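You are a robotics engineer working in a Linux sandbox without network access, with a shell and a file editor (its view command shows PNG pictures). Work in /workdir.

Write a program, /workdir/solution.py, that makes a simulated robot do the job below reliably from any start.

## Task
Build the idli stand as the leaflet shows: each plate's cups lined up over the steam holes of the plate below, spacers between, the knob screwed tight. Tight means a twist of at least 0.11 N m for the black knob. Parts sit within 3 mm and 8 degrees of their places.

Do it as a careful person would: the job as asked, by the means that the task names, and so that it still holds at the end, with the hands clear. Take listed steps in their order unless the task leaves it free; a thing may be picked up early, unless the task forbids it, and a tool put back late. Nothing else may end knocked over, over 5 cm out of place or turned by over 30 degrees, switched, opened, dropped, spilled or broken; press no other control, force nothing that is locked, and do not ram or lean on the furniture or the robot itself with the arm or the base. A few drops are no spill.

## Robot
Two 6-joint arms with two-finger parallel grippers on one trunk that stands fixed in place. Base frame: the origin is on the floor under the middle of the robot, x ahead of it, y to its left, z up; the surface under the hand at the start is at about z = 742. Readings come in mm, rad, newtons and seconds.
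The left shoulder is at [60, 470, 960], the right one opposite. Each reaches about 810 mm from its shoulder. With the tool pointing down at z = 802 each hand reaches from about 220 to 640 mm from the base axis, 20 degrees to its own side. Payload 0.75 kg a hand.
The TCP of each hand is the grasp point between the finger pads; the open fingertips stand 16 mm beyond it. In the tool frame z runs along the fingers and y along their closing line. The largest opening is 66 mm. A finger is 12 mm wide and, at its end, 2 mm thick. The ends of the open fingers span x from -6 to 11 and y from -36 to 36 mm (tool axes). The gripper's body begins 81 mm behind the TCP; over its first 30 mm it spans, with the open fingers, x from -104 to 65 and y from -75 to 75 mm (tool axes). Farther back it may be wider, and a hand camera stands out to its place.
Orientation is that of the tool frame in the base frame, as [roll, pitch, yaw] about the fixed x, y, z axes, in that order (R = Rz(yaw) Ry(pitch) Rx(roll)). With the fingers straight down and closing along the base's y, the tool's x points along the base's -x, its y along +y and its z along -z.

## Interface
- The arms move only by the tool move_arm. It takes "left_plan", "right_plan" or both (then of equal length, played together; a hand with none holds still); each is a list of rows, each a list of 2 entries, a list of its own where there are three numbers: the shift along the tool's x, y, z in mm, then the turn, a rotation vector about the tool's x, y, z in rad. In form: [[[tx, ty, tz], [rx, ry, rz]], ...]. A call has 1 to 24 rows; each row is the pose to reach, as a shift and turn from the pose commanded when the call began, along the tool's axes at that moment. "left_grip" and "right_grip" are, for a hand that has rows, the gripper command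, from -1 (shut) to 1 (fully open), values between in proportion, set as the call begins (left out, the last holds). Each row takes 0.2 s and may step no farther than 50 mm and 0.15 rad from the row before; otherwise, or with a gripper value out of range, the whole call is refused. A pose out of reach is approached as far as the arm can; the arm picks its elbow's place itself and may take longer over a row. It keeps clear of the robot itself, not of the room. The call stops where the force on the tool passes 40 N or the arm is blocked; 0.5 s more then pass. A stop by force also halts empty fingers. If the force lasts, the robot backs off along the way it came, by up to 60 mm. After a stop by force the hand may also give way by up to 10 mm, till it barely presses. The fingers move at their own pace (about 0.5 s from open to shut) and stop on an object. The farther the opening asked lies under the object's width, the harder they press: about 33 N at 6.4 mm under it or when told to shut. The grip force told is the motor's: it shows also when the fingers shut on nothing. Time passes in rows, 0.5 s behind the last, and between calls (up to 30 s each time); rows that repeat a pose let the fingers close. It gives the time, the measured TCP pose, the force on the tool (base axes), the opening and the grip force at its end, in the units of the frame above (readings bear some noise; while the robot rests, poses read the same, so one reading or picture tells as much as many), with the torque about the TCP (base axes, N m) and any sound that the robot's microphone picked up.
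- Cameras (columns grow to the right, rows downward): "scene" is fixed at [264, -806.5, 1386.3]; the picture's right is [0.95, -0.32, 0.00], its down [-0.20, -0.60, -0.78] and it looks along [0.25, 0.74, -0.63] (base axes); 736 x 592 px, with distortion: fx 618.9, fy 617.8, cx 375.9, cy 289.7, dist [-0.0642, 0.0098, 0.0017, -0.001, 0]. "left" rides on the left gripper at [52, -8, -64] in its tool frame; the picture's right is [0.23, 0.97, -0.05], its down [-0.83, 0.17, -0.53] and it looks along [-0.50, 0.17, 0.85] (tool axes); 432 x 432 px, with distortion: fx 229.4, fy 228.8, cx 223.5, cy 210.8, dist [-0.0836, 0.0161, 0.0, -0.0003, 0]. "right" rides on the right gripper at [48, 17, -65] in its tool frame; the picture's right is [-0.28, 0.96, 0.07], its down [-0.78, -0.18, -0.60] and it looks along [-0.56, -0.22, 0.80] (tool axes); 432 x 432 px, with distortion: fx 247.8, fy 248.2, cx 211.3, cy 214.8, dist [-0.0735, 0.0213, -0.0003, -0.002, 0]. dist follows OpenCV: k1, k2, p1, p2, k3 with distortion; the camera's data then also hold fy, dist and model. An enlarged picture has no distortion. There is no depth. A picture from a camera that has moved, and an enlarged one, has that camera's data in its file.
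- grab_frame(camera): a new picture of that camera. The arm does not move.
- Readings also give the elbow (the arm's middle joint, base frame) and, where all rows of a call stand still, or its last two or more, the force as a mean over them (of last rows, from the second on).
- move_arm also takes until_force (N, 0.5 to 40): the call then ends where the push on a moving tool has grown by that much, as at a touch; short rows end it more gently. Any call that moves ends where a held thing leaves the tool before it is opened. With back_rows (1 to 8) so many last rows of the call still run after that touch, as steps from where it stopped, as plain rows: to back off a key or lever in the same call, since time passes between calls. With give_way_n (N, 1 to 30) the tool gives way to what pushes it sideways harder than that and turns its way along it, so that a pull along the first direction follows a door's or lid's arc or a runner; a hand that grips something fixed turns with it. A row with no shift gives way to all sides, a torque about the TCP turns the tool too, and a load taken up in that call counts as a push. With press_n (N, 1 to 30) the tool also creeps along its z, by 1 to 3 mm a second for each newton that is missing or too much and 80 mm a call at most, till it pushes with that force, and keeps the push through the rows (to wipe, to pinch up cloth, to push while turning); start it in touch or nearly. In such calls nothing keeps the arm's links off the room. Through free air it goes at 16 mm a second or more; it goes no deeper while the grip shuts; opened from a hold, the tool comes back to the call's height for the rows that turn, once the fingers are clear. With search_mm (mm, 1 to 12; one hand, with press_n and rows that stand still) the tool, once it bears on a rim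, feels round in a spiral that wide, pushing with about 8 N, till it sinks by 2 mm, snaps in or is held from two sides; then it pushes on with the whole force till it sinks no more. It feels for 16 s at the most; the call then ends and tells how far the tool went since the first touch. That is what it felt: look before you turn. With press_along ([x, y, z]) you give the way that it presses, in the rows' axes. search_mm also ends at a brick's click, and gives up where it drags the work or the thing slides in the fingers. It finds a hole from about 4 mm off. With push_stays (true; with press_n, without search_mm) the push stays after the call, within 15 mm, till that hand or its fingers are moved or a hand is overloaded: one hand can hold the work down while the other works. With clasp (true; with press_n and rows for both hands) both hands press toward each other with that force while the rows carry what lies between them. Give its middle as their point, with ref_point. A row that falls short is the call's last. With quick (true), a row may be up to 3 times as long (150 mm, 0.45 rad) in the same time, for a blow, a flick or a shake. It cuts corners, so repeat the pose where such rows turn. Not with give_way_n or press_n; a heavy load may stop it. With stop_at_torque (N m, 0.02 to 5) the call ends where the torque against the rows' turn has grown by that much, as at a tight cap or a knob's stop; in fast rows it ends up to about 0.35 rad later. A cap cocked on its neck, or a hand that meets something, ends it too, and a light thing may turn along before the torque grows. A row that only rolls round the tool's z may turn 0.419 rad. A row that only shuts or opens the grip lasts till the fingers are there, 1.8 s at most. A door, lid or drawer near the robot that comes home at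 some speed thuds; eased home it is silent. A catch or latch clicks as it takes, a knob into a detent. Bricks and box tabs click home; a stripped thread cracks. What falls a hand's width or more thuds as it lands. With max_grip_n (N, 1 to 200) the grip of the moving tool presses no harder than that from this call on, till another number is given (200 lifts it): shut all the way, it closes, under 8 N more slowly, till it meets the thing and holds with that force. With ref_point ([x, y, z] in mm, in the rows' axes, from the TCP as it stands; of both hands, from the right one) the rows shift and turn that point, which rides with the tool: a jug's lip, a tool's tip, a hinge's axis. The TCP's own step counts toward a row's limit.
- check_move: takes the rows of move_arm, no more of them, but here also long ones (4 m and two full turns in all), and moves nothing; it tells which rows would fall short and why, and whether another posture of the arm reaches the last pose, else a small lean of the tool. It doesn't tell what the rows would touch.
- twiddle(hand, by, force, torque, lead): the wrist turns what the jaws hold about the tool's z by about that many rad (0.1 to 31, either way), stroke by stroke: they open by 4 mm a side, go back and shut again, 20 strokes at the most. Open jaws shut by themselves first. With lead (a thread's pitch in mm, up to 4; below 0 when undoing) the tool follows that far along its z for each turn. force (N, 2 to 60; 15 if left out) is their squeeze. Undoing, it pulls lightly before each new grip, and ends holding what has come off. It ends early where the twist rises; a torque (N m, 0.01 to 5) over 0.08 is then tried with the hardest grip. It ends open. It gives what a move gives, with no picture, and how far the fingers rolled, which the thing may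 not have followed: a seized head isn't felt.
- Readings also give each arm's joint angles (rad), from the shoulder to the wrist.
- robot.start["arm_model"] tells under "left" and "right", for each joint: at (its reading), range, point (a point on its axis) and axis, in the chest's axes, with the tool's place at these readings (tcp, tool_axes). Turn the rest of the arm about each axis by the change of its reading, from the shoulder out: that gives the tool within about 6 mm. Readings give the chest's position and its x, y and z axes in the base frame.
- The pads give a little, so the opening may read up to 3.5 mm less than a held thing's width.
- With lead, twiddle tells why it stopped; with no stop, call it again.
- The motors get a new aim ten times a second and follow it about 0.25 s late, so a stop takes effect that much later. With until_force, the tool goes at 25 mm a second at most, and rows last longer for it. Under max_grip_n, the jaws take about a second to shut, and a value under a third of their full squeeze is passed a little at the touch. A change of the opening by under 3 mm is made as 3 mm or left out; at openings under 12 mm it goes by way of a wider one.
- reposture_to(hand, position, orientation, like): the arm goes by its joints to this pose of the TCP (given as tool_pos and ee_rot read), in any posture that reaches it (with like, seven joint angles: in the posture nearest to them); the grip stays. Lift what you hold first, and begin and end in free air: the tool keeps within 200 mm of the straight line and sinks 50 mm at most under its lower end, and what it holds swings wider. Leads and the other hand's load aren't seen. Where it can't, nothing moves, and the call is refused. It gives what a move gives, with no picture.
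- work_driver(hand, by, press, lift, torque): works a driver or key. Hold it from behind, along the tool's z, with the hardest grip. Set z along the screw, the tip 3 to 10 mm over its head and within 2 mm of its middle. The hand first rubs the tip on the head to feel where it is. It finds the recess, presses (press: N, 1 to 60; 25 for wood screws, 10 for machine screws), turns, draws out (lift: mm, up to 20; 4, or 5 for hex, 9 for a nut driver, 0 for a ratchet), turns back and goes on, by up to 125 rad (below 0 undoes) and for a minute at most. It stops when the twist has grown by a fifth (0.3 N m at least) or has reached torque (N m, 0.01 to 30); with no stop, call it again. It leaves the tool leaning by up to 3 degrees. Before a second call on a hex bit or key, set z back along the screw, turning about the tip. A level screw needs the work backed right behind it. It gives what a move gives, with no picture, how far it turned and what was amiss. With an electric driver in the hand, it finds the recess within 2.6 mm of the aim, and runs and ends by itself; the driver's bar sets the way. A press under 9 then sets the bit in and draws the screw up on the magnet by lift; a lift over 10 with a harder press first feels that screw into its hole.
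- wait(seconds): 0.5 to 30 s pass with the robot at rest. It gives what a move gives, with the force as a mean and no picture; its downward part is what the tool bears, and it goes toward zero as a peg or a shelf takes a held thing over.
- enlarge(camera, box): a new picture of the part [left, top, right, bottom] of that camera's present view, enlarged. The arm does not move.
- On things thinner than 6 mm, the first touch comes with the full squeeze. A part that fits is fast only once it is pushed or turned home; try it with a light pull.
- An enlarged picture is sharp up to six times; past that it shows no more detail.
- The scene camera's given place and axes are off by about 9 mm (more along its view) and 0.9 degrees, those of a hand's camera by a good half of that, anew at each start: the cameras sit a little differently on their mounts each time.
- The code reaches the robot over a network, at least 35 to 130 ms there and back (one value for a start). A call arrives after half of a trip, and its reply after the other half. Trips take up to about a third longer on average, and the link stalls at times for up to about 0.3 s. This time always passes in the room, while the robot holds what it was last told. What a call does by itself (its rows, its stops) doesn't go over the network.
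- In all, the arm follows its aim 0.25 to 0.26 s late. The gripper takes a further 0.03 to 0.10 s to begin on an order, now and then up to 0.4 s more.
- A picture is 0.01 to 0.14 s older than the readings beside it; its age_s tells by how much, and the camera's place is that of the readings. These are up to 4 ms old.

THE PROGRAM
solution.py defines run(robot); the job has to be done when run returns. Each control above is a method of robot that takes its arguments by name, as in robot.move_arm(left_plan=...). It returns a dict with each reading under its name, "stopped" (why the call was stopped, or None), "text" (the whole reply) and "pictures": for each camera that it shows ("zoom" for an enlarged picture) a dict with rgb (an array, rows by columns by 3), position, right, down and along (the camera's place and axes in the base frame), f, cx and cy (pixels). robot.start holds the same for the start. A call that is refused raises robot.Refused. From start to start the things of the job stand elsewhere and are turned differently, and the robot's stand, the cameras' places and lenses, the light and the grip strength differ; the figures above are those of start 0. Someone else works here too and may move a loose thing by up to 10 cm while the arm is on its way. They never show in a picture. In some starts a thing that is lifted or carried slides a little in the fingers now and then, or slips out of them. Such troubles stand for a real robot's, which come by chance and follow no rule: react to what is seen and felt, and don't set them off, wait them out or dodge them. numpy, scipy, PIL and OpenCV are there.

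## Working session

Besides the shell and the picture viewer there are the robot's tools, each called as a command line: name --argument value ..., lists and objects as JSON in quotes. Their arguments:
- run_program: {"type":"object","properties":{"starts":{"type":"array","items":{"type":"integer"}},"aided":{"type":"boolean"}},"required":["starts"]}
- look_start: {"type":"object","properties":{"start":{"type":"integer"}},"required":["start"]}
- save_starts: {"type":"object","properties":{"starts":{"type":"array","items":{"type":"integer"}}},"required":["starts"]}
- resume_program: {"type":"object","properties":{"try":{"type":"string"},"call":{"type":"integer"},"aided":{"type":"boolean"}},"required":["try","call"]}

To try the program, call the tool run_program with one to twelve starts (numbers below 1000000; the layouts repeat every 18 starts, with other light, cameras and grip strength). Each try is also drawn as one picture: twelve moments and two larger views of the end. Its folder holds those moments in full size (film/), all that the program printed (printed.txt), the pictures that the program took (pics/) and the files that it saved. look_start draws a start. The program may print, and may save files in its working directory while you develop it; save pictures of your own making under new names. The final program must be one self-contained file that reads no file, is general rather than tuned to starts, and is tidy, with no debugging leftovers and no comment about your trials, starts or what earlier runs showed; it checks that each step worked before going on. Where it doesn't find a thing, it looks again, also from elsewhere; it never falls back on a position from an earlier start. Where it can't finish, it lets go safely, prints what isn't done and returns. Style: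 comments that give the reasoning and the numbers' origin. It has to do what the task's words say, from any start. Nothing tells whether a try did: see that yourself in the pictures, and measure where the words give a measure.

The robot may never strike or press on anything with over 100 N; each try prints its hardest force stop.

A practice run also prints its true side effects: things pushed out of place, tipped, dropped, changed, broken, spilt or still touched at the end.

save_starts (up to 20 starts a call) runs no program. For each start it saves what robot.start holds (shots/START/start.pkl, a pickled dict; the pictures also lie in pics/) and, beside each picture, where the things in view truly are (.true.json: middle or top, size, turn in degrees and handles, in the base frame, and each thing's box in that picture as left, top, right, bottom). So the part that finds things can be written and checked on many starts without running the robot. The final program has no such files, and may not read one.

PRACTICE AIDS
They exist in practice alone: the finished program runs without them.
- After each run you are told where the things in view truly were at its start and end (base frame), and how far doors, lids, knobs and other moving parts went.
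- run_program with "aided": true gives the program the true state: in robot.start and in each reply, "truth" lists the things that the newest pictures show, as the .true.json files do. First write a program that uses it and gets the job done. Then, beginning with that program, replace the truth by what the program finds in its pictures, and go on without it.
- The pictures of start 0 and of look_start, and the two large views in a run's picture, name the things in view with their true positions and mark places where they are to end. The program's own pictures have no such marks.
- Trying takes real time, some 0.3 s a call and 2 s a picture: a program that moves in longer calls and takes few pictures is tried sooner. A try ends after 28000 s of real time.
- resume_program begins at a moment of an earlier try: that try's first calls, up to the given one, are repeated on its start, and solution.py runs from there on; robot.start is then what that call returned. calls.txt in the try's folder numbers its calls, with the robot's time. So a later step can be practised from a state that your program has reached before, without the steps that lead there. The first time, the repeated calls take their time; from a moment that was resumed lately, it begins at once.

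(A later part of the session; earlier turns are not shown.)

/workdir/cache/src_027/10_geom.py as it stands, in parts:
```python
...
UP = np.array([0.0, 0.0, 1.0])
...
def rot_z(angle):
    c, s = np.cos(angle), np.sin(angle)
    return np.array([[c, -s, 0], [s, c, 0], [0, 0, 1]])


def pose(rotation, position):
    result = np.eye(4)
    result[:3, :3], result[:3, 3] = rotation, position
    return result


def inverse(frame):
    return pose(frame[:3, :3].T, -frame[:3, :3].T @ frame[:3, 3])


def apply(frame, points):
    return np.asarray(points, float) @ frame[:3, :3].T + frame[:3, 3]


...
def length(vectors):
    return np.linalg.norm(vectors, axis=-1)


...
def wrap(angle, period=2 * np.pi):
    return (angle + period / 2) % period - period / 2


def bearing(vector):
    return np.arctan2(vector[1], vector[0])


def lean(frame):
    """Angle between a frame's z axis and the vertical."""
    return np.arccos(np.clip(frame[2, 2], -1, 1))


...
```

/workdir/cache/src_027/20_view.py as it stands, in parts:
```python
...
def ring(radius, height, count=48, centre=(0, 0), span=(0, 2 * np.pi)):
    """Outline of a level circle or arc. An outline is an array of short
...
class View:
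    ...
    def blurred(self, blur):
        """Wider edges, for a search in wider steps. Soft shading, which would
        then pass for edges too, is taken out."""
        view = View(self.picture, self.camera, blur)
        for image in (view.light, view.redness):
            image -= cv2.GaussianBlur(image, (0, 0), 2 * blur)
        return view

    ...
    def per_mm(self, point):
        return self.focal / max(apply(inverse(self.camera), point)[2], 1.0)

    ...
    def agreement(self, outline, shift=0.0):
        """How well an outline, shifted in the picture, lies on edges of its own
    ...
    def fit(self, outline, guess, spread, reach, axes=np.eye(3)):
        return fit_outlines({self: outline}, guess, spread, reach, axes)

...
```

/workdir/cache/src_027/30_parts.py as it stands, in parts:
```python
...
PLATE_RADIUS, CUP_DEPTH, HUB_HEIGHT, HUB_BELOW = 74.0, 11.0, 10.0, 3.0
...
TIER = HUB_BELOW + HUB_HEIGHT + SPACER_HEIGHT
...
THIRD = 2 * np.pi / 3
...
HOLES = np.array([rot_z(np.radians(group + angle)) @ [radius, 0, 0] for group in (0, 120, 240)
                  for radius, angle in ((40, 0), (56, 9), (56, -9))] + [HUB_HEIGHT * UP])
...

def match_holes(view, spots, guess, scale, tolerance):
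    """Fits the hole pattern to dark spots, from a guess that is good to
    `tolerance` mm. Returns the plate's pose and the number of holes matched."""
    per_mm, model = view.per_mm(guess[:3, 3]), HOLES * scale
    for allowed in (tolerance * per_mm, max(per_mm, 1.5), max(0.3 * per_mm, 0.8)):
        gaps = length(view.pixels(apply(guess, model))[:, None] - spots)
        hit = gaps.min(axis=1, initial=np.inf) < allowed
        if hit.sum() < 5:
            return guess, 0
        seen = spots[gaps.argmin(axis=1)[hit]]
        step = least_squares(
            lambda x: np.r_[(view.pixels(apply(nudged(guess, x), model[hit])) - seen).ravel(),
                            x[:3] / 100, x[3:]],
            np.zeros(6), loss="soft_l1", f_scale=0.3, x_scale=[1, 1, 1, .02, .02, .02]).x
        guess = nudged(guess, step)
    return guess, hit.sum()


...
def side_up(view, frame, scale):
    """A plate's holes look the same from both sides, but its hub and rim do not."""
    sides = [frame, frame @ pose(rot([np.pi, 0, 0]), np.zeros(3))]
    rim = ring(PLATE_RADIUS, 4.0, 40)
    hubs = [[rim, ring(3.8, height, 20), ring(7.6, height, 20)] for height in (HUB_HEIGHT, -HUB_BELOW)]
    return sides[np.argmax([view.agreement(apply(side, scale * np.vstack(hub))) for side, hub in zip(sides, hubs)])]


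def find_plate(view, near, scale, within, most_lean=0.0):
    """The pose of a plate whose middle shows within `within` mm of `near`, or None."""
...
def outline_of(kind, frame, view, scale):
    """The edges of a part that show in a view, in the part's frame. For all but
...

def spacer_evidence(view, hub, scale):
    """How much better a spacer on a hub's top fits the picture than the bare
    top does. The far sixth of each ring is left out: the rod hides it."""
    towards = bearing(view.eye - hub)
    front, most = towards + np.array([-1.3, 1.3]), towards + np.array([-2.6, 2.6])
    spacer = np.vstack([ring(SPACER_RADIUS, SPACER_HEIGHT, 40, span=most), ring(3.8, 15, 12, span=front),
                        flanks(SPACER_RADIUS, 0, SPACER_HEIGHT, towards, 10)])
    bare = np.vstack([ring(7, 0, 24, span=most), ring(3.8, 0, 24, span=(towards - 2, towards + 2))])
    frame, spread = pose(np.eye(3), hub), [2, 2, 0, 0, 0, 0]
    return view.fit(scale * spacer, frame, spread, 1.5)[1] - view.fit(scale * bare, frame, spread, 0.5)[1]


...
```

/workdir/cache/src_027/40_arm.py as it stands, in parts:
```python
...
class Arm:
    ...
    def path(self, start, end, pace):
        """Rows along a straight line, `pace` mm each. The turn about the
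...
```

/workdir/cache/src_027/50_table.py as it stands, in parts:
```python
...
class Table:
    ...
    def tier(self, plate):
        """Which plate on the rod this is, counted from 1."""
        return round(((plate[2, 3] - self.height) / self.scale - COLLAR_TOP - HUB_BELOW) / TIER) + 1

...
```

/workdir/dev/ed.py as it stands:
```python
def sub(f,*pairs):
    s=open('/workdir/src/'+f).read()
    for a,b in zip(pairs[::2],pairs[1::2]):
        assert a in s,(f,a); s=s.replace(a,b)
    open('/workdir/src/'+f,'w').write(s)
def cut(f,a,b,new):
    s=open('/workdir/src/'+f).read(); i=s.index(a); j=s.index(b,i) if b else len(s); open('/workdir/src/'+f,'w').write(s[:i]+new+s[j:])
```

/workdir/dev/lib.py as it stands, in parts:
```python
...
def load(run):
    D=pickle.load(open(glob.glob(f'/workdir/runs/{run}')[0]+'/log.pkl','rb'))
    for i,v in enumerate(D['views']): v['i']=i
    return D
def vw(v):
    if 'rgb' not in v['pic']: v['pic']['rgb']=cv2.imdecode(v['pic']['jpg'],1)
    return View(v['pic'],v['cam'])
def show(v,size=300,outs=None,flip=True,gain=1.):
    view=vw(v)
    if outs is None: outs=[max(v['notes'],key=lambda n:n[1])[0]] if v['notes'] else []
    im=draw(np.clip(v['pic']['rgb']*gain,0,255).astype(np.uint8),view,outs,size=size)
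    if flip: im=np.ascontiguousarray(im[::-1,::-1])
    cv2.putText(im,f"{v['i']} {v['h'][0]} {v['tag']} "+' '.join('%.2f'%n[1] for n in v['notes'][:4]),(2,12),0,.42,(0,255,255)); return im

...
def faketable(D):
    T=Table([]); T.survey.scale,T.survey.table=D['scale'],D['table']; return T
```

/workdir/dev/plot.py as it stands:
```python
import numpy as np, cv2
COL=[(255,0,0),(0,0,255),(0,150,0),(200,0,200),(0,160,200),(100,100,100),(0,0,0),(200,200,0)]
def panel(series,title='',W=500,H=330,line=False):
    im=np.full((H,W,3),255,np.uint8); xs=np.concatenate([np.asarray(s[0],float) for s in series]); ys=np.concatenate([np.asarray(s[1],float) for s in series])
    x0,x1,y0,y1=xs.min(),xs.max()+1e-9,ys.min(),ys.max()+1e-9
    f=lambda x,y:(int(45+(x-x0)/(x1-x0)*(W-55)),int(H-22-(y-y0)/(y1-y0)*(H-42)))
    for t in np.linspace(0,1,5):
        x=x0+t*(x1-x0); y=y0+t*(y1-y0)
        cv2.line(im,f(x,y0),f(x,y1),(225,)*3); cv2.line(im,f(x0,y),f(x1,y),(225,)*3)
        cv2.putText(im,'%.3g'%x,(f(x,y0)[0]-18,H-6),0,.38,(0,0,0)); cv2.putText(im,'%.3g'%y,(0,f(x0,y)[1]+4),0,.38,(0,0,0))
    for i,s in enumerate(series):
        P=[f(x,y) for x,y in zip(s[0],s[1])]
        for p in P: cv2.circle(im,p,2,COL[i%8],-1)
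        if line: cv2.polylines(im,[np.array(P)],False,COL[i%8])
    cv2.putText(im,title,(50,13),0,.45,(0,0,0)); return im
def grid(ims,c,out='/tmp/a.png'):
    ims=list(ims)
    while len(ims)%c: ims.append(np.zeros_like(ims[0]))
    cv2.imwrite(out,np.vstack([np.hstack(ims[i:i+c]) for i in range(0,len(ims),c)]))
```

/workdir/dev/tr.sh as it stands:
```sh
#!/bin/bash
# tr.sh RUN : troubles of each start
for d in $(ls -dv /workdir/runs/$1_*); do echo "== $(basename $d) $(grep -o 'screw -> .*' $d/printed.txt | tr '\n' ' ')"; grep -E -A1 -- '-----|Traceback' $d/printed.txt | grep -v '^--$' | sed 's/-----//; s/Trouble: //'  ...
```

View /workdir/runs/025_start6/film.png

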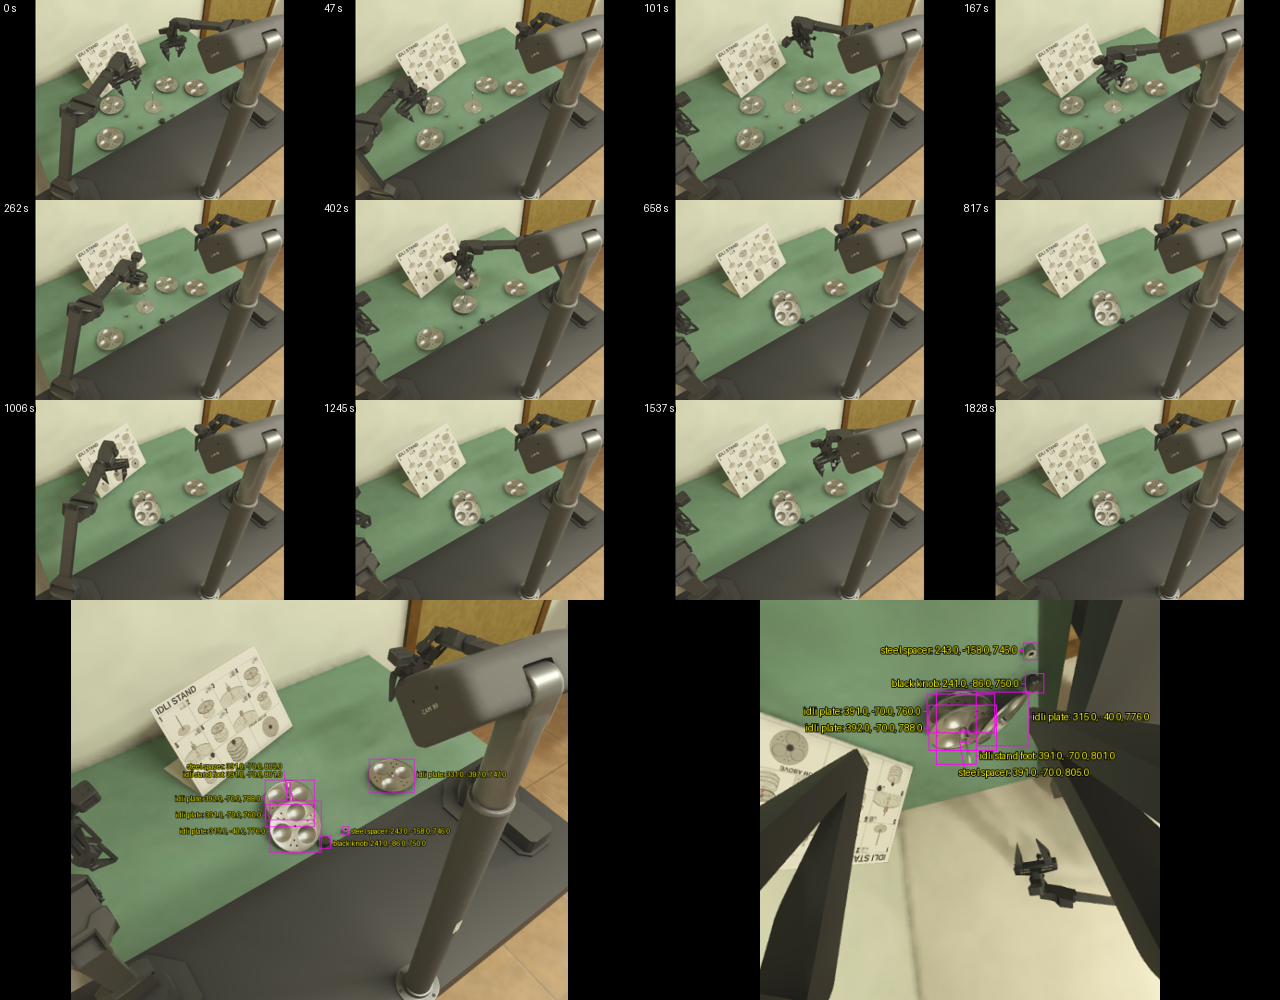

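```bash
cd /workdir; awk '$1>795 && $1<832' runs/027_start17/steps.txt | cut -c1-150; echo; awk '$1>946 && $1<960' runs/027_start17/steps.txt | cut -c1-150; grep -B8 -A1 "958s.*-----" runs/027_start17/printed.txt | cut -c1-200;  grep -E "roll<screw" runs/027_start2/steps.txt | cut -c1-170
```

```text
802.3 l roll<screw 46 tip [400.2  79.7 863.8] ax [0.  0.2] yaw -117.7 lead [-2  4 -6 -1  9 13] F [3.3, -4.9, 6.3] w 25.2  
803.1 l lead_by<balance 1 tip [400.2  79.7 863.8] ax [0.2 0.1] yaw -117.5 lead [  0 -20 -12  -1   4   4] F [10.4, -11.2, 0.8] w 25.2  
804.7 l grip<wind_back 4 tip [399.3  80.  862.6] ax [0.1 0.1] yaw -117.4 lead [  1 -20 -16   0   7   6] F [6.8, -8.6, -0.9] w 50.2  
808.4 l roll<wind_back 16 tip [396.2  79.2 862.8] ax [-0.2  0.3] yaw -163.0 lead [  1 -19 -17   1   1  -5] F [-0.3, 0.2, -2.0] w 50.2  
809.2 l trim<settle 1 tip [397.4  77.7 866.1] ax [0.2 0.1] yaw -162.5 lead [  2 -37 -13  -1  -6   6] F [0.8, -1.3, -3.7] w 50.2  
810.0 l trim<settle 1 tip [398.5  76.9 867.5] ax [ 0.3 -0.1] yaw -162.5 lead [  2 -38 -10  -1  -9   6] F [0.5, -1.2, -4.4] w 50.2  
811.5 l grip<screw 4 tip [399.1  74.9 869. ] ax [ 0.7 -0.6] yaw -162.4 lead [  3 -34 -12   0   1   7] F [6.6, -7.5, -1.4] w 25.2  
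812.3 l lead_by<bear_down 1 tip [398.6  74.7 868.4] ax [ 0.7 -0.5] yaw -162.6 lead [ 1  1  3 -1 -1  0] F [1.5, -1.3, 5.2] w 25.2  
826.5 l roll<screw 46 tip [403.5  79.  866.9] ax [ 0.7 -0.6] yaw -117.5 lead [-6  0 -2  0  5 12] F [3.5, -4.0, 9.2] w 25.2  
827.2 l lead_by<balance 1 tip [403.4  79.1 867. ] ax [ 0.8 -0.6] yaw -117.2 lead [  1 -20 -11  -2   2   6] F [9.2, -9.7, 2.0] w 25.2  
828.8 l grip<wind_back 4 tip [403.   78.7 866.7] ax [ 0.8 -0.5] yaw -117.1 lead [  2 -22  -9  -2  -1  10] F [6.7, -7.1, -1.6] w 50.2  

946.9 l go<travel 30 tip [386.5  75.5 933.3] ax [-0.3  0.5] yaw 42.0 lead [ -2 -12   7  -1  -5  18] F [7.6, -8.9, 2.4] w 66.0  
948.8 l go<travel 5 tip [394.2  85.4 912.9] ax [-0.5  0.5] yaw 57.1 lead [  0 -12   7   1  -6   8] F [9.2, -9.6, 1.3] w 50.0  
949.8 l trim<settle 2 tip [395.1  84.4 903.5] ax [ 0.1 -0.1] yaw 57.3 lead [  1  -5  18   0 -15  17] F [4.1, -5.8, 2.7] w 50.0  
950.5 l trim<settle 1 tip [394.1  85.9 894.2] ax [ 0.1 -0.2] yaw 56.7 lead [ 0  0  5  2 -4 14] F [6.4, -6.7, 1.2] w 50.0  
951.3 l trim<lower 1 tip [396.2  85.  893.7] ax [ 0.5 -0.5] yaw 56.7 lead [ -1   5  16   0 -11  12] F [1.6, -1.1, 3.6] w 50.0  
952.1 l lower<g 1 tip [394.8  86.4 893.8] ax [ 0.1 -0.1] yaw 56.9 lead [  0  -5 -12   0   8   4] F [-1.8, 2.8, -3.3] w 50.0  
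952.9 l trim<lower 1 tip [395.1  86.1 893.3] ax [ 0.3 -0.2] yaw 57.5 lead [ 0 -1 -2 -1  5 14] F [2.5, -2.6, -1.3] w 50.0  
953.6 l trim<lower 1 tip [395.   85.9 893.3] ax [ 0.2 -0.3] yaw 57.5 lead [-2  2  4  1 -3 12] F [2.7, -2.3, 2.2] w 50.0  
954.4 l trim<lower 1 tip [395.1  85.6 891.7] ax [ 0.3 -0.4] yaw 57.5 lead [-2  3  6  1 -5 12] F [2.8, -3.9, 3.0] w 50.0  
955.2 l trim<lower 1 tip [394.9  86.  888.8] ax [ 0.3 -0.5] yaw 57.5 lead [-3  6  1  2 -1 11] F [3.0, -3.6, 2.8] w 50.0  
956.0 l trim<lower 1 tip [395.5  85.3 888. ] ax [ 0.6 -0.7] yaw 57.5 lead [-3  9  5  1 -2 11] F [2.3, -1.8, 3.4] w 50.0  
956.7 l trim<lower 1 tip [395.5  85.4 886.7] ax [ 0.6 -0.8] yaw 57.5 lead [-4 11  7  1 -4 11] F [1.0, -1.4, 4.2] w 50.0  
957.5 l lower<g 1 tip [394.4  86.8 887.5] ax [ 0.2 -0.3] yaw 58.1 lead [ 0 -7 -6  0  1 10] F [-2.4, 2.5, -2.6] w 50.0  
959.1 l rise<withdraw 5 tip [395.6  85.8 933.2] ax [ 0.8 -0.8] yaw 58.1 lead [  0 -23  -6  -2   1  12] F [0.6, -0.7, -5.7] w 50.0  
767s v224   lower -> True gap [-0.86  2.12 -1.2 ] lag -4.2 tilt 0.00 turn 0.33 slack 0.49 w 49.8
769s v224   lower -> True gap [-1.13  1.56 -1.41] lag -5.3 tilt 0.00 turn 0.33 slack 0.48 w 49.8
947s v226   knob_on_hub -> [0.57 0.67 0.62] 0.80
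947s v226   inspect -> left count 8 [396.98  82.96 842.56] lean [ 0.24 -0.53] yaw -146.8 z/s 111.4 [0.27 0.80 0.47 0.22]
947s v226   screw -> twist 0.000 gap 0.6
947s v226 screw =========== 
952s v226   lower -> False gap [ 0.29  0.85 23.73] lag -6.0 tilt 0.00 turn 0.27 slack 0.49 w 50.0
958s v226   lower -> False gap [-0.14  1.26 25.42] lag -5.3 tilt 0.00 turn 0.27 slack 0.48 w 50.0
958s v226 -----
Trouble: the hand does not get down the rod.
643.4 r roll<screw 24 tip [339.8 -26.4 871.2] ax [0.3 0.5] yaw -11.6 lead [ 0  7 -8  0 16  8] F [5.1, 8.6, 10.6] w 26.5  
664.7 r roll<screw 46 tip [339.  -26.5 869.7] ax [0.6 0.9] yaw -11.3 lead [-3  4 -8  2 10 11] F [-1.0, -0.9, 5.9] w 26.5  
685.0 r roll<screw 46 tip [339.1 -26.6 870.9] ax [1.1 1.5] yaw -11.3 lead [-2  4 -9  3 12 11] F [1.3, 1.9, 5.5] w 26.5  
707.6 r roll<screw 46 tip [339.3 -26.1 871. ] ax [1.6 2.2] yaw -11.3 lead [-2  1 -6  2 11 11] F [-0.2, -0.9, 5.0] w 26.5  
744.5 r roll<screw 27 tip [338.7 -26.9 868.3] ax [0.  0.2] yaw -11.4 lead [-1  7 -8  2 15 12] F [3.8, 4.2, 9.9] w 26.5  
766.0 r roll<screw 46 tip [338.7 -26.9 866.2] ax [0.2 0.3] yaw -11.3 lead [-1  2 -2  2  5 11] F [4.2, 6.2, 12.9] w 26.5  
785.7 r roll<screw 46 tip [335.  -29.1 867.7] ax [0.9 0.9] yaw 52.1 lead [0 0 0 0 0 0] F [3.9, 7.7, 5.1] w 26.5 stopped in row 14 (right hand): the torque grew by the amo
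```

```bash
cd /workdir; awk '$1>752 && $1<773' runs/027_start17/steps.txt | cut -c1-150; echo;  awk '$1>930 && $1<948' runs/027_start17/steps.txt | cut -c1-150;echo; awk '$1>1018 && $1<1032' runs/027_start17/steps.txt | cut -c1-150
```

```text
753.8 r go<travel 6 tip [360.7  44.6 927.4] ax [ 6.8 11. ] yaw 148.6 lead [ -1  -9 -12   0  -1   3] F [-7.9, -14.5, -3.3] w 66.0  
757.7 r go<travel 15 tip [ 336.7 -396.5  998.3] ax [ 4.2 29.2] yaw 169.8 lead [  2  -1 -10  10  -5 -12] F [3.2, -0.2, -1.6] w 66.0  
761.5 l go<travel 16 tip [392.6  83.9 912.8] ax [-0.3  0.5] yaw 59.9 lead [  1  -1 -13  -2   4   3] F [1.5, -1.5, 3.7] w 49.8  
762.5 l trim<settle 2 tip [392.6  83.9 897.6] ax [-0.2  0.4] yaw 59.8 lead [  3   1 -10  -4   2   4] F [0.6, -0.9, 2.9] w 49.8  
763.3 l trim<settle 1 tip [392.4  84.  891.3] ax [-0.5  0.7] yaw 59.8 lead [  3  -2 -12  -4  -3   4] F [-2.2, 3.0, 0.6] w 49.8  
764.0 l trim<settle 1 tip [394.5  83.2 890.3] ax [-0.2  0.3] yaw 59.9 lead [  2  -5 -12  -4  -2   3] F [-1.7, 1.4, 2.0] w 49.8  
764.8 l trim<settle 1 tip [395.1  81.9 890.5] ax [0.  0.1] yaw 59.9 lead [  2  -7 -12  -5   3   3] F [2.3, -2.4, 2.1] w 49.8  
765.6 l trim<lower 1 tip [394.6  82.6 885. ] ax [ 0. -0.] yaw 59.9 lead [ 1 -3 -9 -3  5  2] F [2.1, -1.6, 3.2] w 49.8  
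766.4 l trim<lower 1 tip [393.4  83.9 878.9] ax [-0.3  0.4] yaw 59.9 lead [ 1 -3 -5 -4 -2  3] F [0.1, -0.7, 2.2] w 49.8  
767.1 l trim<lower 1 tip [393.6  84.3 874.1] ax [-0.5  0.7] yaw 59.9 lead [ 0 -6 -4 -4 -8  1] F [-0.9, 2.4, 2.9] w 49.8  
767.9 l trim<lower 1 tip [395.1  81.8 871.2] ax [-0.  0.] yaw 59.9 lead [ 0 -3 -8 -3  5  1] F [1.3, -1.7, 2.8] w 49.8  
768.7 l trim<lower 1 tip [393.4  83.8 865.9] ax [-0.4  0.4] yaw 60.0 lead [ -1  -5 -10  -2   3   2] F [-3.9, 3.5, 0.5] w 49.8  
770.2 l grip<screw 4 tip [393.   83.3 865.9] ax [-0.4  0.4] yaw 59.8 lead [ 0 -5 -9 -2  2  1] F [-1.9, 1.3, 1.6] w 25.2  
771.0 l lead_by<bear_down 1 tip [393.1  83.3 865.8] ax [-0.4  0.4] yaw 59.8 lead [0 2 3 0 0 0] F [7.5, -7.5, 11.4] w 25.2  

931.2 l roll<screw 47 tip [399.2  76.6 867.7] ax [ 2.2 -1.4] yaw -169.0 lead [0 0 0 0 0 0] F [0.7, -0.2, 2.5] w 25.4 stopped in row 3 (left hand): the
931.9 l lead_by<balance 1 tip [399.2  76.4 867.8] ax [ 2.2 -1.3] yaw -168.7 lead [  1 -23  -7  -2  -1   6] F [6.0, -7.3, -4.4] w 25.4  
933.5 l grip<wind_back 4 tip [400.1  75.5 870. ] ax [ 2.5 -1.7] yaw -168.4 lead [  1 -18  -8  -1   4  11] F [4.6, -6.1, -2.3] w 50.4  
934.3 l roll<wind_back 1 tip [400.1  75.5 870. ] ax [ 2.5 -1.7] yaw -168.4 lead [  1 -18  -8  -1   4  11] F [5.7, -6.5, -3.4] w 50.4  
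935.0 l trim<settle 1 tip [400.3  75.3 869.9] ax [ 2.7 -1.8] yaw -168.3 lead [  1 -16  -1  -3   5  12] F [9.6, -11.5, -1.6] w 50.4  
935.8 l trim<settle 1 tip [399.9  75.8 869.2] ax [ 2.6 -1.9] yaw -168.3 lead [ -1 -16   1   0   2  10] F [4.8, -5.2, -2.1] w 50.4  
936.6 l lead_by<balance 1 tip [400.5  75.3 870.4] ax [ 2.7 -1.9] yaw -167.9 lead [  0 -21  -5  -1  -1   8] F [1.8, -0.4, -3.4] w 50.4  
938.0 l grip<screw 4 tip [400.5  75.2 870.5] ax [ 2.7 -1.9] yaw -167.9 lead [  0 -22  -4  -1  -2   8] F [2.0, -2.9, -3.2] w 50.4  
939.7 l rise<screw 6 tip [401.3  74.7 921.7] ax [ 3.4 -2.6] yaw -167.4 lead [  0 -17 -15  -3   3  18] F [1.1, -0.8, -5.4] w 50.4  
946.9 l go<travel 30 tip [386.5  75.5 933.3] ax [-0.3  0.5] yaw 42.0 lead [ -2 -12   7  -1  -5  18] F [7.6, -8.9, 2.4] w 66.0  

1019.5 l go<travel 13 tip [379.   79.2 928.1] ax [-0.8  0.8] yaw 41.1 lead [  6  -1 -29   1  11   7] F [-8.0, 9.7, -2.2] w 66.0  
1021.4 l go<travel 5 tip [392.3  86.4 913.1] ax [-0.2  0.3] yaw 56.2 lead [  3   1 -15  -2   7  -6] F [0.8, -0.9, 4.0] w 50.0  
1022.4 l trim<settle 2 tip [391.7  87.9 896.3] ax [-0.5  0.7] yaw 56.6 lead [  3   1 -11  -2   2  -4] F [1.1, -1.5, 3.0] w 50.0  
1023.2 l trim<settle 1 tip [393.   87.1 891.9] ax [-0.5  0.6] yaw 56.6 lead [ 3 -3 -1 -3 -6 -5] F [1.3, -0.8, 3.3] w 50.0  
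1023.9 l trim<settle 1 tip [393.6  87.2 890.2] ax [-0.5  0.6] yaw 56.8 lead [  3  -7  -2  -3 -11  -4] F [-2.1, 1.6, 2.9] w 50.0  
1025.0 l trim<settle 2 tip [394.4  85.7 889.7] ax [-0.3  0.2] yaw 57.0 lead [  2 -38  -3  -1  -7  -1] F [-0.3, 0.5, -4.3] w 50.0  
1026.0 l trim<lower 2 tip [396.1  83.4 885.8] ax [ 0.2 -0.6] yaw 56.9 lead [ 1 -5 -3  2  4 -4] F [0.0, -1.8, 2.7] w 50.0  
1026.8 l trim<lower 1 tip [395.2  84.8 879.2] ax [ 0.1 -0.4] yaw 56.9 lead [ 2 -6 -3  0  3 -2] F [-3.0, 3.1, 2.1] w 50.0  
1027.6 l trim<lower 1 tip [394.2  86.  873.2] ax [-0.2 -0.1] yaw 56.9 lead [ 2 -8  1  0 -8 -2] F [1.3, -2.5, 2.9] w 50.0  
1028.4 l trim<lower 1 tip [394.  86. 870.] ax [-0.4  0.1] yaw 56.9 lead [  2 -10   3   1 -12  -3] F [-2.1, 1.8, 2.1] w 50.0  
1029.2 l trim<lower 1 tip [394.6  85.3 868.6] ax [-0.3  0. ] yaw 56.9 lead [  2  -8   6   1 -14  -2] F [-0.2, 1.4, 2.7] w 50.0  
1029.9 l trim<lower 1 tip [395.2  84.7 865.4] ax [-0.1 -0.1] yaw 56.9 lead [  2  -9   7   0 -12  -2] F [0.5, 0.4, 3.1] w 50.0  
1030.7 l trim<lower 1 tip [395.   84.9 863. ] ax [-0.1 -0.1] yaw 56.8 lead [  2  -8   8  -1 -12  -3] F [1.6, -1.9, 3.7] w 50.0  
1031.5 l trim<lower 1 tip [395.   84.9 861.6] ax [-0.1 -0.2] yaw 56.8 lead [ 2 -9  7  1 -9 -4] F [1.8, -0.9, 3.5] w 50.0  
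```

```bash
cd /workdir; grep -E "torque grew" runs/027_start17/steps.txt | head -1 | cut -c120-600; grep -n -E "check_move" runs/027_start*/calls.txt | head -2 | cut -c1-300; for s in 2 4 16; do echo; grep -A9 -E "torque grew" runs/027_start$s/steps.txt | cut -c1-140; done
```

```text
opped in row 3 (left hand): the torque grew by the amount asked; the commanded pose is now the measured one 
runs/027_start16/calls.txt:169:169 188.6 s check_move
runs/027_start16/calls.txt:170:170 188.8 s check_move

785.7 r roll<screw 46 tip [335.  -29.1 867.7] ax [0.9 0.9] yaw 52.1 lead [0 0 0 0 0 0] F [3.9, 7.7, 5.1] w 26.5 stopped in row 14 (right han
786.5 r lead_by<balance 1 tip [335.4 -29.1 867.6] ax [1.  0.9] yaw 52.2 lead [  1 -23  -7   0   0   3] F [2.7, 3.8, -6.6] w 26.5  
788.5 r grip<wind_back 4 tip [335.5 -28.9 867.7] ax [0.9 0.9] yaw 52.3 lead [  1 -24  -4   0  -3   5] F [0.6, 1.4, 0.7] w 50.3  
791.4 r roll<wind_back 12 tip [342.6 -29.9 871.2] ax [1.1 1.3] yaw -82.5 lead [  1 -19  -3  -1  -3   8] F [0.4, 1.6, -4.6] w 50.3  
792.2 r roll<tighten 1 tip [343.  -30.  871.2] ax [1.2 1.1] yaw -77.9 lead [  1 -19  -2   3  -4   7] F [-0.3, 0.7, -4.5] w 50.3  
793.4 r roll<tighten 3 tip [342.9 -30.1 871.2] ax [1.2 1.2] yaw -81.9 lead [  1 -19  -3   1  -3  18] F [0.4, 0.0, -4.7] w 50.3  
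798.1 r grip<tighten 4 tip [342.9 -30.3 871.3] ax [1.1 1.1] yaw -82.2 lead [  1 -19  -2   1  -5  13] F [0.7, -0.4, -2.5] w 26.5  
798.9 r lead_by<bear_down 1 tip [343.2 -30.4 871.3] ax [1.2 1.1] yaw -82.2 lead [ 0 18 10  1  1  0] F [-0.3, 0.1, 9.8] w 26.5  
800.1 r roll<tighten 3 tip [343.1 -30.7 871.4] ax [1.2 1.1] yaw -83.5 lead [ 0 18 10  1  0 38] F [-0.4, 0.8, 10.1] w 26.5  
802.9 r roll<tighten 3 tip [343.1 -31.1 871.5] ax [1.2 1. ] yaw -87.0 lead [-1 18 10  3 -1 35] F [-3.5, -5.8, 8.1] w 26.5  

932.2 r roll<screw 46 tip [437.8 -81.  871.7] ax [-0.1  0.1] yaw -102.3 lead [0 0 0 0 0 0] F [2.9, 4.2, 3.2] w 26.2 stopped in row 6 (right 
933.0 r lead_by<balance 1 tip [438.  -81.4 872. ] ax [-0.  0.] yaw -101.5 lead [  0 -22  -9   2  -1  14] F [-5.9, -7.5, -12.4] w 26.2  
934.6 r grip<wind_back 4 tip [439.7 -79.5 877.4] ax [0.4 0.5] yaw -101.4 lead [  0 -19   2   1  -5  15] F [-2.5, -0.9, -4.8] w 50.2  
935.4 r roll<wind_back 1 tip [439.7 -79.5 877.4] ax [0.4 0.5] yaw -101.4 lead [  0 -19   2   1  -5  15] F [-1.4, -2.1, -4.2] w 50.2  
936.2 r trim<settle 1 tip [439.7 -79.4 877.4] ax [0.4 0.5] yaw -101.4 lead [  3 -19  10   1  -4  17] F [7.5, 9.2, -0.7] w 50.2  
937.0 r trim<settle 1 tip [436.1 -82.1 874.3] ax [-0.3 -0.1] yaw -101.5 lead [  5 -17   5   0  -8  19] F [-2.2, -1.5, -3.5] w 50.2  
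937.8 r trim<settle 1 tip [437.2 -80.8 874.1] ax [-0.   0.1] yaw -101.5 lead [  6 -19   8   0  -7  20] F [5.9, 6.7, -0.7] w 50.2  
938.7 r roll<tighten 1 tip [437.  -79.7 872.3] ax [0.2 0.3] yaw -97.2 lead [  5 -19   0   0   4  13] F [9.6, 11.1, -0.8] w 50.2  
939.9 r roll<tighten 3 tip [435.2 -79.7 872.5] ax [-0.1  0.1] yaw -101.3 lead [  2 -19   2  -2  -3  18] F [0.3, -0.5, -3.6] w 50.2  
944.7 r grip<tighten 4 tip [435.6 -79.8 872.7] ax [-0.   0.1] yaw -101.3 lead [  2 -19   2   0  -2  18] F [7.5, 7.6, 0.1] w 26.2  

925.3 r roll<screw 46 tip [301.9  14.6 880.1] ax [-2.7 -0.4] yaw -159.4 lead [0 0 0 0 0 0] F [2.6, 2.8, 2.4] w 27.0 stopped in row 16 (right
926.3 r lead_by<balance 1 tip [302.   14.3 880.1] ax [-2.7 -0.5] yaw -158.6 lead [  0 -23  -9   1  -1  14] F [3.0, 4.3, 0.3] w 27.0  
927.9 r grip<wind_back 4 tip [302.4  15.1 883.5] ax [-2.4 -0.1] yaw -158.6 lead [  0 -18  -8   1   0  14] F [4.5, 7.8, -2.5] w 50.2  
929.7 r roll<wind_back 5 tip [304.6  20.8 885.5] ax [-2.4  0.1] yaw -68.4 lead [  0 -16  -4   0  -2  16] F [1.1, 0.5, -5.0] w 50.2  
930.5 r trim<settle 1 tip [304.9  21.3 885.6] ax [-2.3  0.4] yaw -68.5 lead [  1 -14   0   0  -1  16] F [8.3, 14.6, 0.2] w 50.2  
931.3 r trim<settle 1 tip [305.   21.4 885.1] ax [-2.3  0.4] yaw -68.5 lead [  2 -14   6   0  -2  17] F [4.7, 9.0, -1.2] w 50.2  
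932.1 r trim<settle 1 tip [304.   19.5 880.6] ax [-2.5 -0. ] yaw -68.4 lead [  3 -13  -4   0   5  20] F [7.1, 14.3, -0.8] w 50.2  
932.9 r roll<tighten 1 tip [302.6  20.  880.6] ax [-2.5 -0.1] yaw -64.2 lead [  1 -14  -3   0   2  11] F [3.8, 8.2, -1.4] w 50.2  
934.1 r roll<tighten 3 tip [302.5  19.  881.2] ax [-2.6 -0.4] yaw -68.4 lead [  1 -15   1   1  -6  18] F [-2.7, -5.8, -4.5] w 50.2  
938.9 r grip<tighten 4 tip [302.7  18.9 881.3] ax [-2.5 -0.4] yaw -68.4 lead [  1 -14  -1   2  -4  18] F [2.9, 4.8, -0.5] w 27.0  
```

```bash
cd /workdir; for f in runs/0{1,2}*/steps.txt; do grep -B3 "left the tool" $f | sed -E 's/ax \[.*\] w/w/; s/\((left|right) hand.*//' | awk -v f=$(basename $(dirname $f)) '{if(NR==1)printf "\n%s: ",f; printf "%s | ", $0}' ; done | sed -E 's/ +/ /g' | cut -c1-330
```

```text
016_start1: 407.0 r trim<lower 1 tip [ 310.7 -451.3 759.1] w 33.9 | 408.6 r grip<pick 4 tip [ 310.8 -451.5 759.1] w 14.4 | 410.2 r rise<pick 5 tip [ 307.5 -451.6 776.5] w 14.4 | 412.0 r go<carry 45 tip [ 301.7 -446.8 803.6] w 0.0 stopped in row 4 | 
022_start4: 353.3 r trim<lower 1 tip [ 339.9 -403. 753.8] w 33.8 | 354.1 r trim<lower 1 tip [ 339.7 -403.2 752. ] w 33.8 | 356.1 r grip<pick 4 tip [ 339.2 -401.5 752. ] w 14.6 | 358.1 r rise<pick 5 tip [ 336.5 -402.8 768.3] w 0.0 stopped in row 5 | 
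025_start0: 370.8 l trim<lower 1 tip [344.9 114.5 746.9] w 29.8 | 372.4 l grip<pick 4 tip [344.4 114.8 746.2] w 15.3 | 373.9 l rise<pick 5 tip [343.7 116.6 761.9] w 15.3 | 377.4 l go<carry 27 tip [356.4 75.3 882.3] w 0.0 stopped in row 12 | 
025_start10: 425.1 l trim<lower 1 tip [251.2 188.2 744.6] w 30.0 | 426.7 l grip<pick 4 tip [251.6 188.4 744.4] w 15.6 | 428.3 l rise<pick 5 tip [250.8 189.6 761.6] w 15.6 | 430.3 l go<carry 28 tip [250.1 191.8 804.4] w 0.0 stopped in row 4 | 
025_start12: 677.2 l trim<lower 1 tip [544. 288. 760.] w 34.0 | 678.8 l grip<pick 4 tip [544.5 287.7 759.9] w 13.8 | 680.5 l rise<pick 5 tip [542. 288.9 775.6] w 13.5 | 690.1 l go<carry 43 tip [331.5 -4. 930. ] w 0.0 stopped in row 15 | 
025_start6: 534.7 l trim<lower 1 tip [310.2 194. 750.2] w 34.0 | 536.5 l grip<pick 4 tip [310.3 194. 750. ] w 13.2 | 538.0 l rise<pick 5 tip [309.6 194.2 767.6] w 13.2 | 545.9 l go<carry 34 tip [378.7 -35.2 920. ] w 0.0 stopped in row 6 | 
026_start2: 57.8 r trim<lower 1 tip [ 335.7 -161.3 743.9] w 30.0 | 59.4 r grip<pick 4 tip [ 336.9 -160.8 743.7] w 16.0 | 61.0 r rise<pick 5 tip [ 336.3 -162. 761.1] w 16.0 | 62.8 r go<carry 20 tip [ 336.8 -188.1 775.9] w 0.0 stopped in row 4 | 
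027_start4: 562.6 l trim<lower 1 tip [318.8 254.4 754.9] w 33.8 | 564.2 l grip<pick 4 tip [319.3 254. 754.5] w 13.9 | 565.8 l rise<pick 5 tip [319.1 252.7 773.5] w 13.9 | 570.7 l go<carry 40 tip [367.5 107.3 840.4] w 0.0 stopped in row 19 | 
```

```bash
cd /workdir/dev; cat > /tmp/q.py <<'E'
import sys; sys.path.insert(0,'/workdir/dev')
from lib import *
L=[]
for r in ('027_start16','027_start17','027_start2','027_start4','025_start1','025_start3'):
    D=load(r); V=[v for v in D['views'] if v['tag']=='watch_stand']
    L.append(show(V[-1] if len(L)%2 else V[-2],400,[]))
grid(L,3)
E
python /tmp/q.py
```

```text
(no output)
```

View /tmp/a.png

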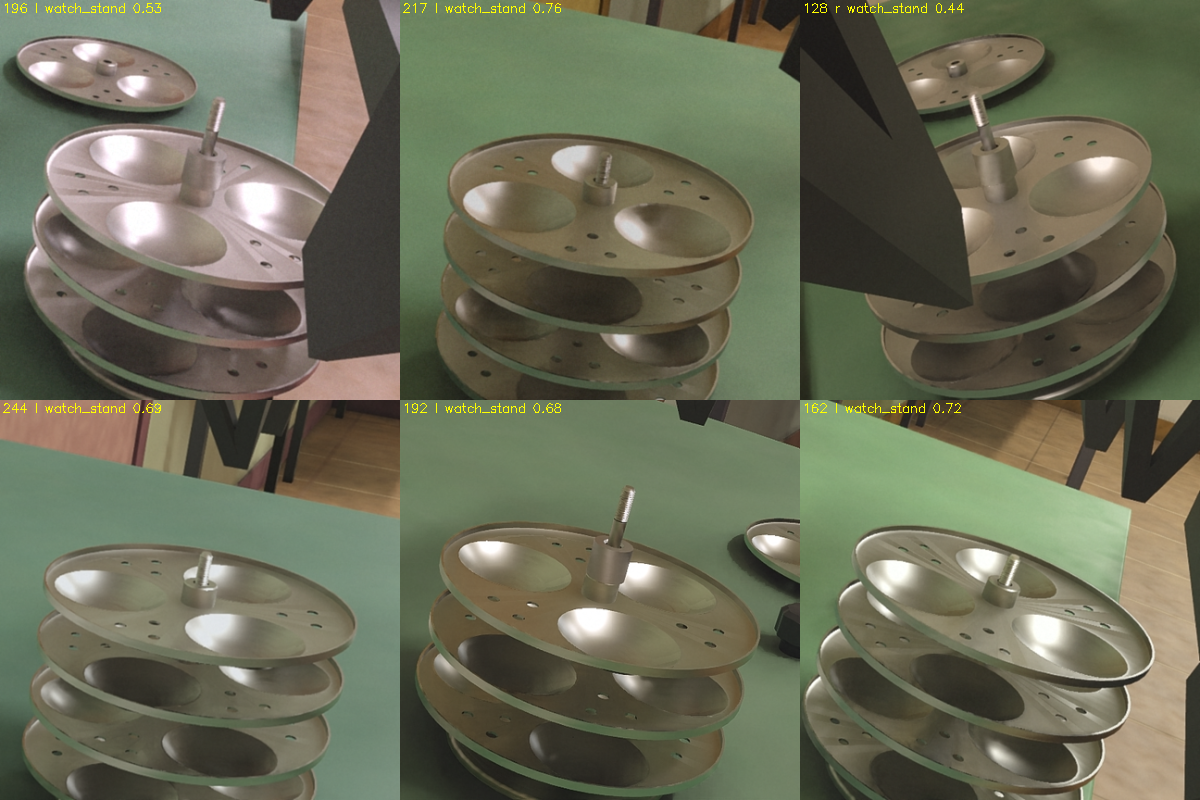

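```bash
cd /workdir/dev; python - <<'E'
from ed import *
sub('30_parts.py','''        edges = [ring(2.5, 0, 10, hole) for hole in HOLES[:9]] \\
            + [ring(26.8, 0, 20, -1.04 * hole) for hole in HOLES[:9:3]] \\
            + [ring(PLATE_RADIUS, 4.0, 72), ring(3.8, HUB_HEIGHT if eye[2] > 0 else -HUB_BELOW, 24)]
''','''        edges = [holes_and_cups(20), ring(PLATE_RADIUS, 4.0, 72),
                 ring(3.8, HUB_HEIGHT if eye[2] > 0 else -HUB_BELOW, 24)]
''','''def match_holes(''','''def holes_and_cups(count):
    return np.vstack([ring(2.5, 0, 10, hole) for hole in HOLES[:9]]
                     + [ring(26.8, 0, count, -1.04 * hole) for hole in HOLES[:9:3]])


def match_holes(''','''def spacer_evidence(''','''def find_covered(view, above, scale):
    """Pose and agreement of the plate one tier below the plate `above`, from
    those of its holes and cups that show from the side."""
    def showing(frame):
        pattern, eye = holes_and_cups(60), apply(inverse(frame), view.eye) / scale
        overhead = pattern[:, 0] + (eye - pattern[:, 0]) * TIER / eye[2]
        return scale * pattern[length(overhead[:, :2]) > PLATE_RADIUS + 2]

    coarse = view.blurred(0.6 * view.per_mm(above[:3, 3]))
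    guesses = sorted((above @ pose(rot_z(yaw), -TIER * scale * UP) for yaw in np.arange(0, THIRD, 0.02)),
                     key=lambda guess: -coarse.agreement(apply(guess, showing(guess))))
    return max((view.fit(showing(guess), guess, [0.7, 0.7, 0.3, 0, 0, 0.03], 1) for guess in guesses[:8]),
               key=lambda fit: fit[1])


def spacer_evidence(''')
E
cat > t4.py <<'E'
from lib import *
for r in ('027_start16','027_start17','027_start2','027_start4','025_start1','025_start3','025_start5','025_start7','025_start8','025_start9','025_start11','025_start13'):
    D=load(r); V=[v for v in D['views'] if v['tag']=='watch_stand']; T=faketable(D); s=D['scale']
    for v in V:
        top=v['notes'][0][2]; n=T.tier(top); w=vw(v)
        if n<2: continue
        for i in range(n-1):
            f,a=find_covered(w,top,s); print('%.0f/%.2f'%(np.degrees(wrap(bearing(top[:,0])-bearing(f[:,0])-THIRD/2,THIRD)),a),end=' '); top=f
        print('|',end=' ')
    print()
E
python t4.py | sed 's/0\././g'
```

```text
-1/.79 | -1/.71 | 1/.50 0/.85 | 0/.50 -0/.72 | 0/.55 1/.53 0/.22 | 
-2/.74 | -2/.75 | 0/.65 -2/.71 | -0/.70 -1/.74 | -0/.60 0/.75 -2/.39 | 
2/.64 | 2/.68 | -1/.43 3/.74 | 0/.49 2/.65 | -1/.67 0/.57 2/.34 | 
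-0/.73 | -0/.75 | 1/.75 -0/.76 | 1/.35 -0/.65 | 1/.38 -1/.62 | 1/.70 1/.68 -0/.32 | 
-1/.65 | -1/.61 | 0/.72 -1/.70 | 0/.73 -1/.71 | 0/.71 -1/.70 | 1/.75 0/.69 -1/.40 | 
0/.76 | 0/.75 | -0/.71 1/.72 | 0/.70 1/.74 | -0/.69 0/.74 1/.41 | 
0/.62 | 0/.62 | 1/.43 1/.65 | 1/.42 1/.65 | -0/.54 2/.57 -0/.39 | 
-0/.63 | -0/.61 | 0/.44 -0/.59 | -0/.44 0/.54 | -0/.52 1/.49 -2/.25 | 
-1/.67 | -1/.78 | -1/.74 -0/.68 | -1/.70 -0/.69 | -0/.71 -1/.73 0/.14 | -0/.78 -2/.72 1/.14 | 
-0/.58 | -0/.86 | 0/.69 -0/.85 | 0/.73 -0/.86 | -0/.65 1/.75 0/.43 | 
-0/.77 | -0/.61 | -1/.49 -0/.59 | -0/.47 -0/.59 | -0/.47 1/.53 -1/.38 | 
0/.84 | 0/.86 | 0/.63 0/.84 | 0/.67 0/.84 | 0/.67 -0/.68 0/.51 | 
```

```bash
cd /workdir; for r in 016 022 025; do dev/tr.sh $r 3; done | cut -c1-110 | sed -E 's/screw ->.*//; s/did not finish a move \(stopped in row [0-9]+ \((left|right) hand\)//' | tr '\n' ' ' | sed -E 's/ +/ /g; s/== /\n/g'
```

```text
016_start1 
016_start2 Traceback (most recent call last): File "solution.py", line 1429, in run 
016_start3 
016_start4 Traceback (most recent call last): File "solution.py", line 1335, in do Traceback (most recent call last): File "solution.py", line 1429, in run 
022_start2 
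022_start4 Traceback (most recent call last): File "solution.py", line 1552, in do Traceback (most recent call last): File "solution.py", line 1647, in run 
025_start0 212s v105 the stand cannot be made out where it was. 377s v169 the left arm : the held thing left the tool 796s v282 no spacer is to be seen. Not done: still to go on the rod: spacer, plate, knob; the knob is not tight. 
025_start1 442s v128 a spacer is not where it was. 
025_start3 
025_start5 549s v165 the plate does not sit in the hand as it should. 
025_start6 546s v168 the left arm : the held thing left the tool; 680s v253 the stand is not to be seen. x1 more Not done: still to go on the rod: plate, spacer, plate, knob; the knob is not tight. 
025_start7 171s v107 the hand does not get to a spacer. 
025_start8 248s v94 the foot is not in the hand. 840s v243 the knob does not sit in the hand as it should. 
025_start9 311s v116 the hand does not get to a plate. 
025_start10 430s v151 the left arm : the held thing left the tool; 714s v258 no spacer is to be seen. x10 more Not done: still to go on the rod: spacer, plate, knob; the knob is not tight. 
025_start11 240s v103 the stand cannot be made out where it was. 362s v151 the hand does not get to a plate. 
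025_start12 376s v137 a spacer is not where it was. 690s v234 the left arm : the held thing left the tool 829s v322 the stand is not to be seen. Not done: still to go on the rod: plate, spacer, plate, knob; the knob is not tight. 
025_start13 689s v204 the stand cannot be made out where it was. 
```

```bash
cd /workdir/dev; cat > t5.py <<'E'
from lib import *
import time
from multiprocessing import Pool
def job(r):
    D=load(r); s=D['scale']; out=[]
    for v in D['views'][:200]:
        if v['tag']!='identify': continue
        w=vw(v); t=time.process_time(); f=find_plate(w,v['point'],s,45,1.2); t=time.process_time()-t
        out.append((r,v['i'],t,None if f is None else ((f[2,3]-D['table'])/s,lean(f),w.agreement(apply(f,outline_of('plate',f,w,s))),lean(side_up(w,f,s)))))
    return out
if __name__=='__main__':
    R=sum(Pool(4).map(job,('027_start16','027_start17','027_start2','027_start4','025_start1','025_start3','025_start5','025_start7','025_start8','025_start9','025_start11','025_start13')),[])
    F=np.array([x[3] for x in R if x[3]]); print(len(R),len(F),np.mean([x[2] for x in R]))
    low=F[F[:,0]<18]; print(np.percentile(low,[0,5,50,95,100],axis=0).round(3).T.tolist()); print(F[F[:,0]>=18].round(3).tolist())
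E
OMP_NUM_THREADS=1 python t5.py; grep -h -c unexplained ../runs/02[57]*/printed.txt | tr '\n' ' '; grep unexplained ../runs/025_start{0,10}/printed.txt | head -14 | awk '{printf "%s %s %s ",$5,$6,$7}'
```

```text
155 74 0.1090927964193548
[[10.012, 10.428, 10.891, 11.656, 12.95], [0.0, 0.001, 0.003, 0.011, 0.049], [0.511, 0.546, 0.852, 0.947, 0.963], [0.0, 0.001, 0.003, 0.011, 0.049]]
[[83.263, 0.019, 0.646, 0.019], [84.515, 0.021, 0.617, 0.021]]
122 2 133 3 122 2 1 2 109 2 3 2 1 2 1 3 [666. -86.]  [666. -88.]  [342. 116.]  [666. -88.]  [220. 600.]  [286. 604.]  [ 674. -162.] [350. 604.]  [414. 606.]  [574. 606.]  [484. 606.]  [ 212. -608.] [636. 608.]  [ 678. -222.] 
```

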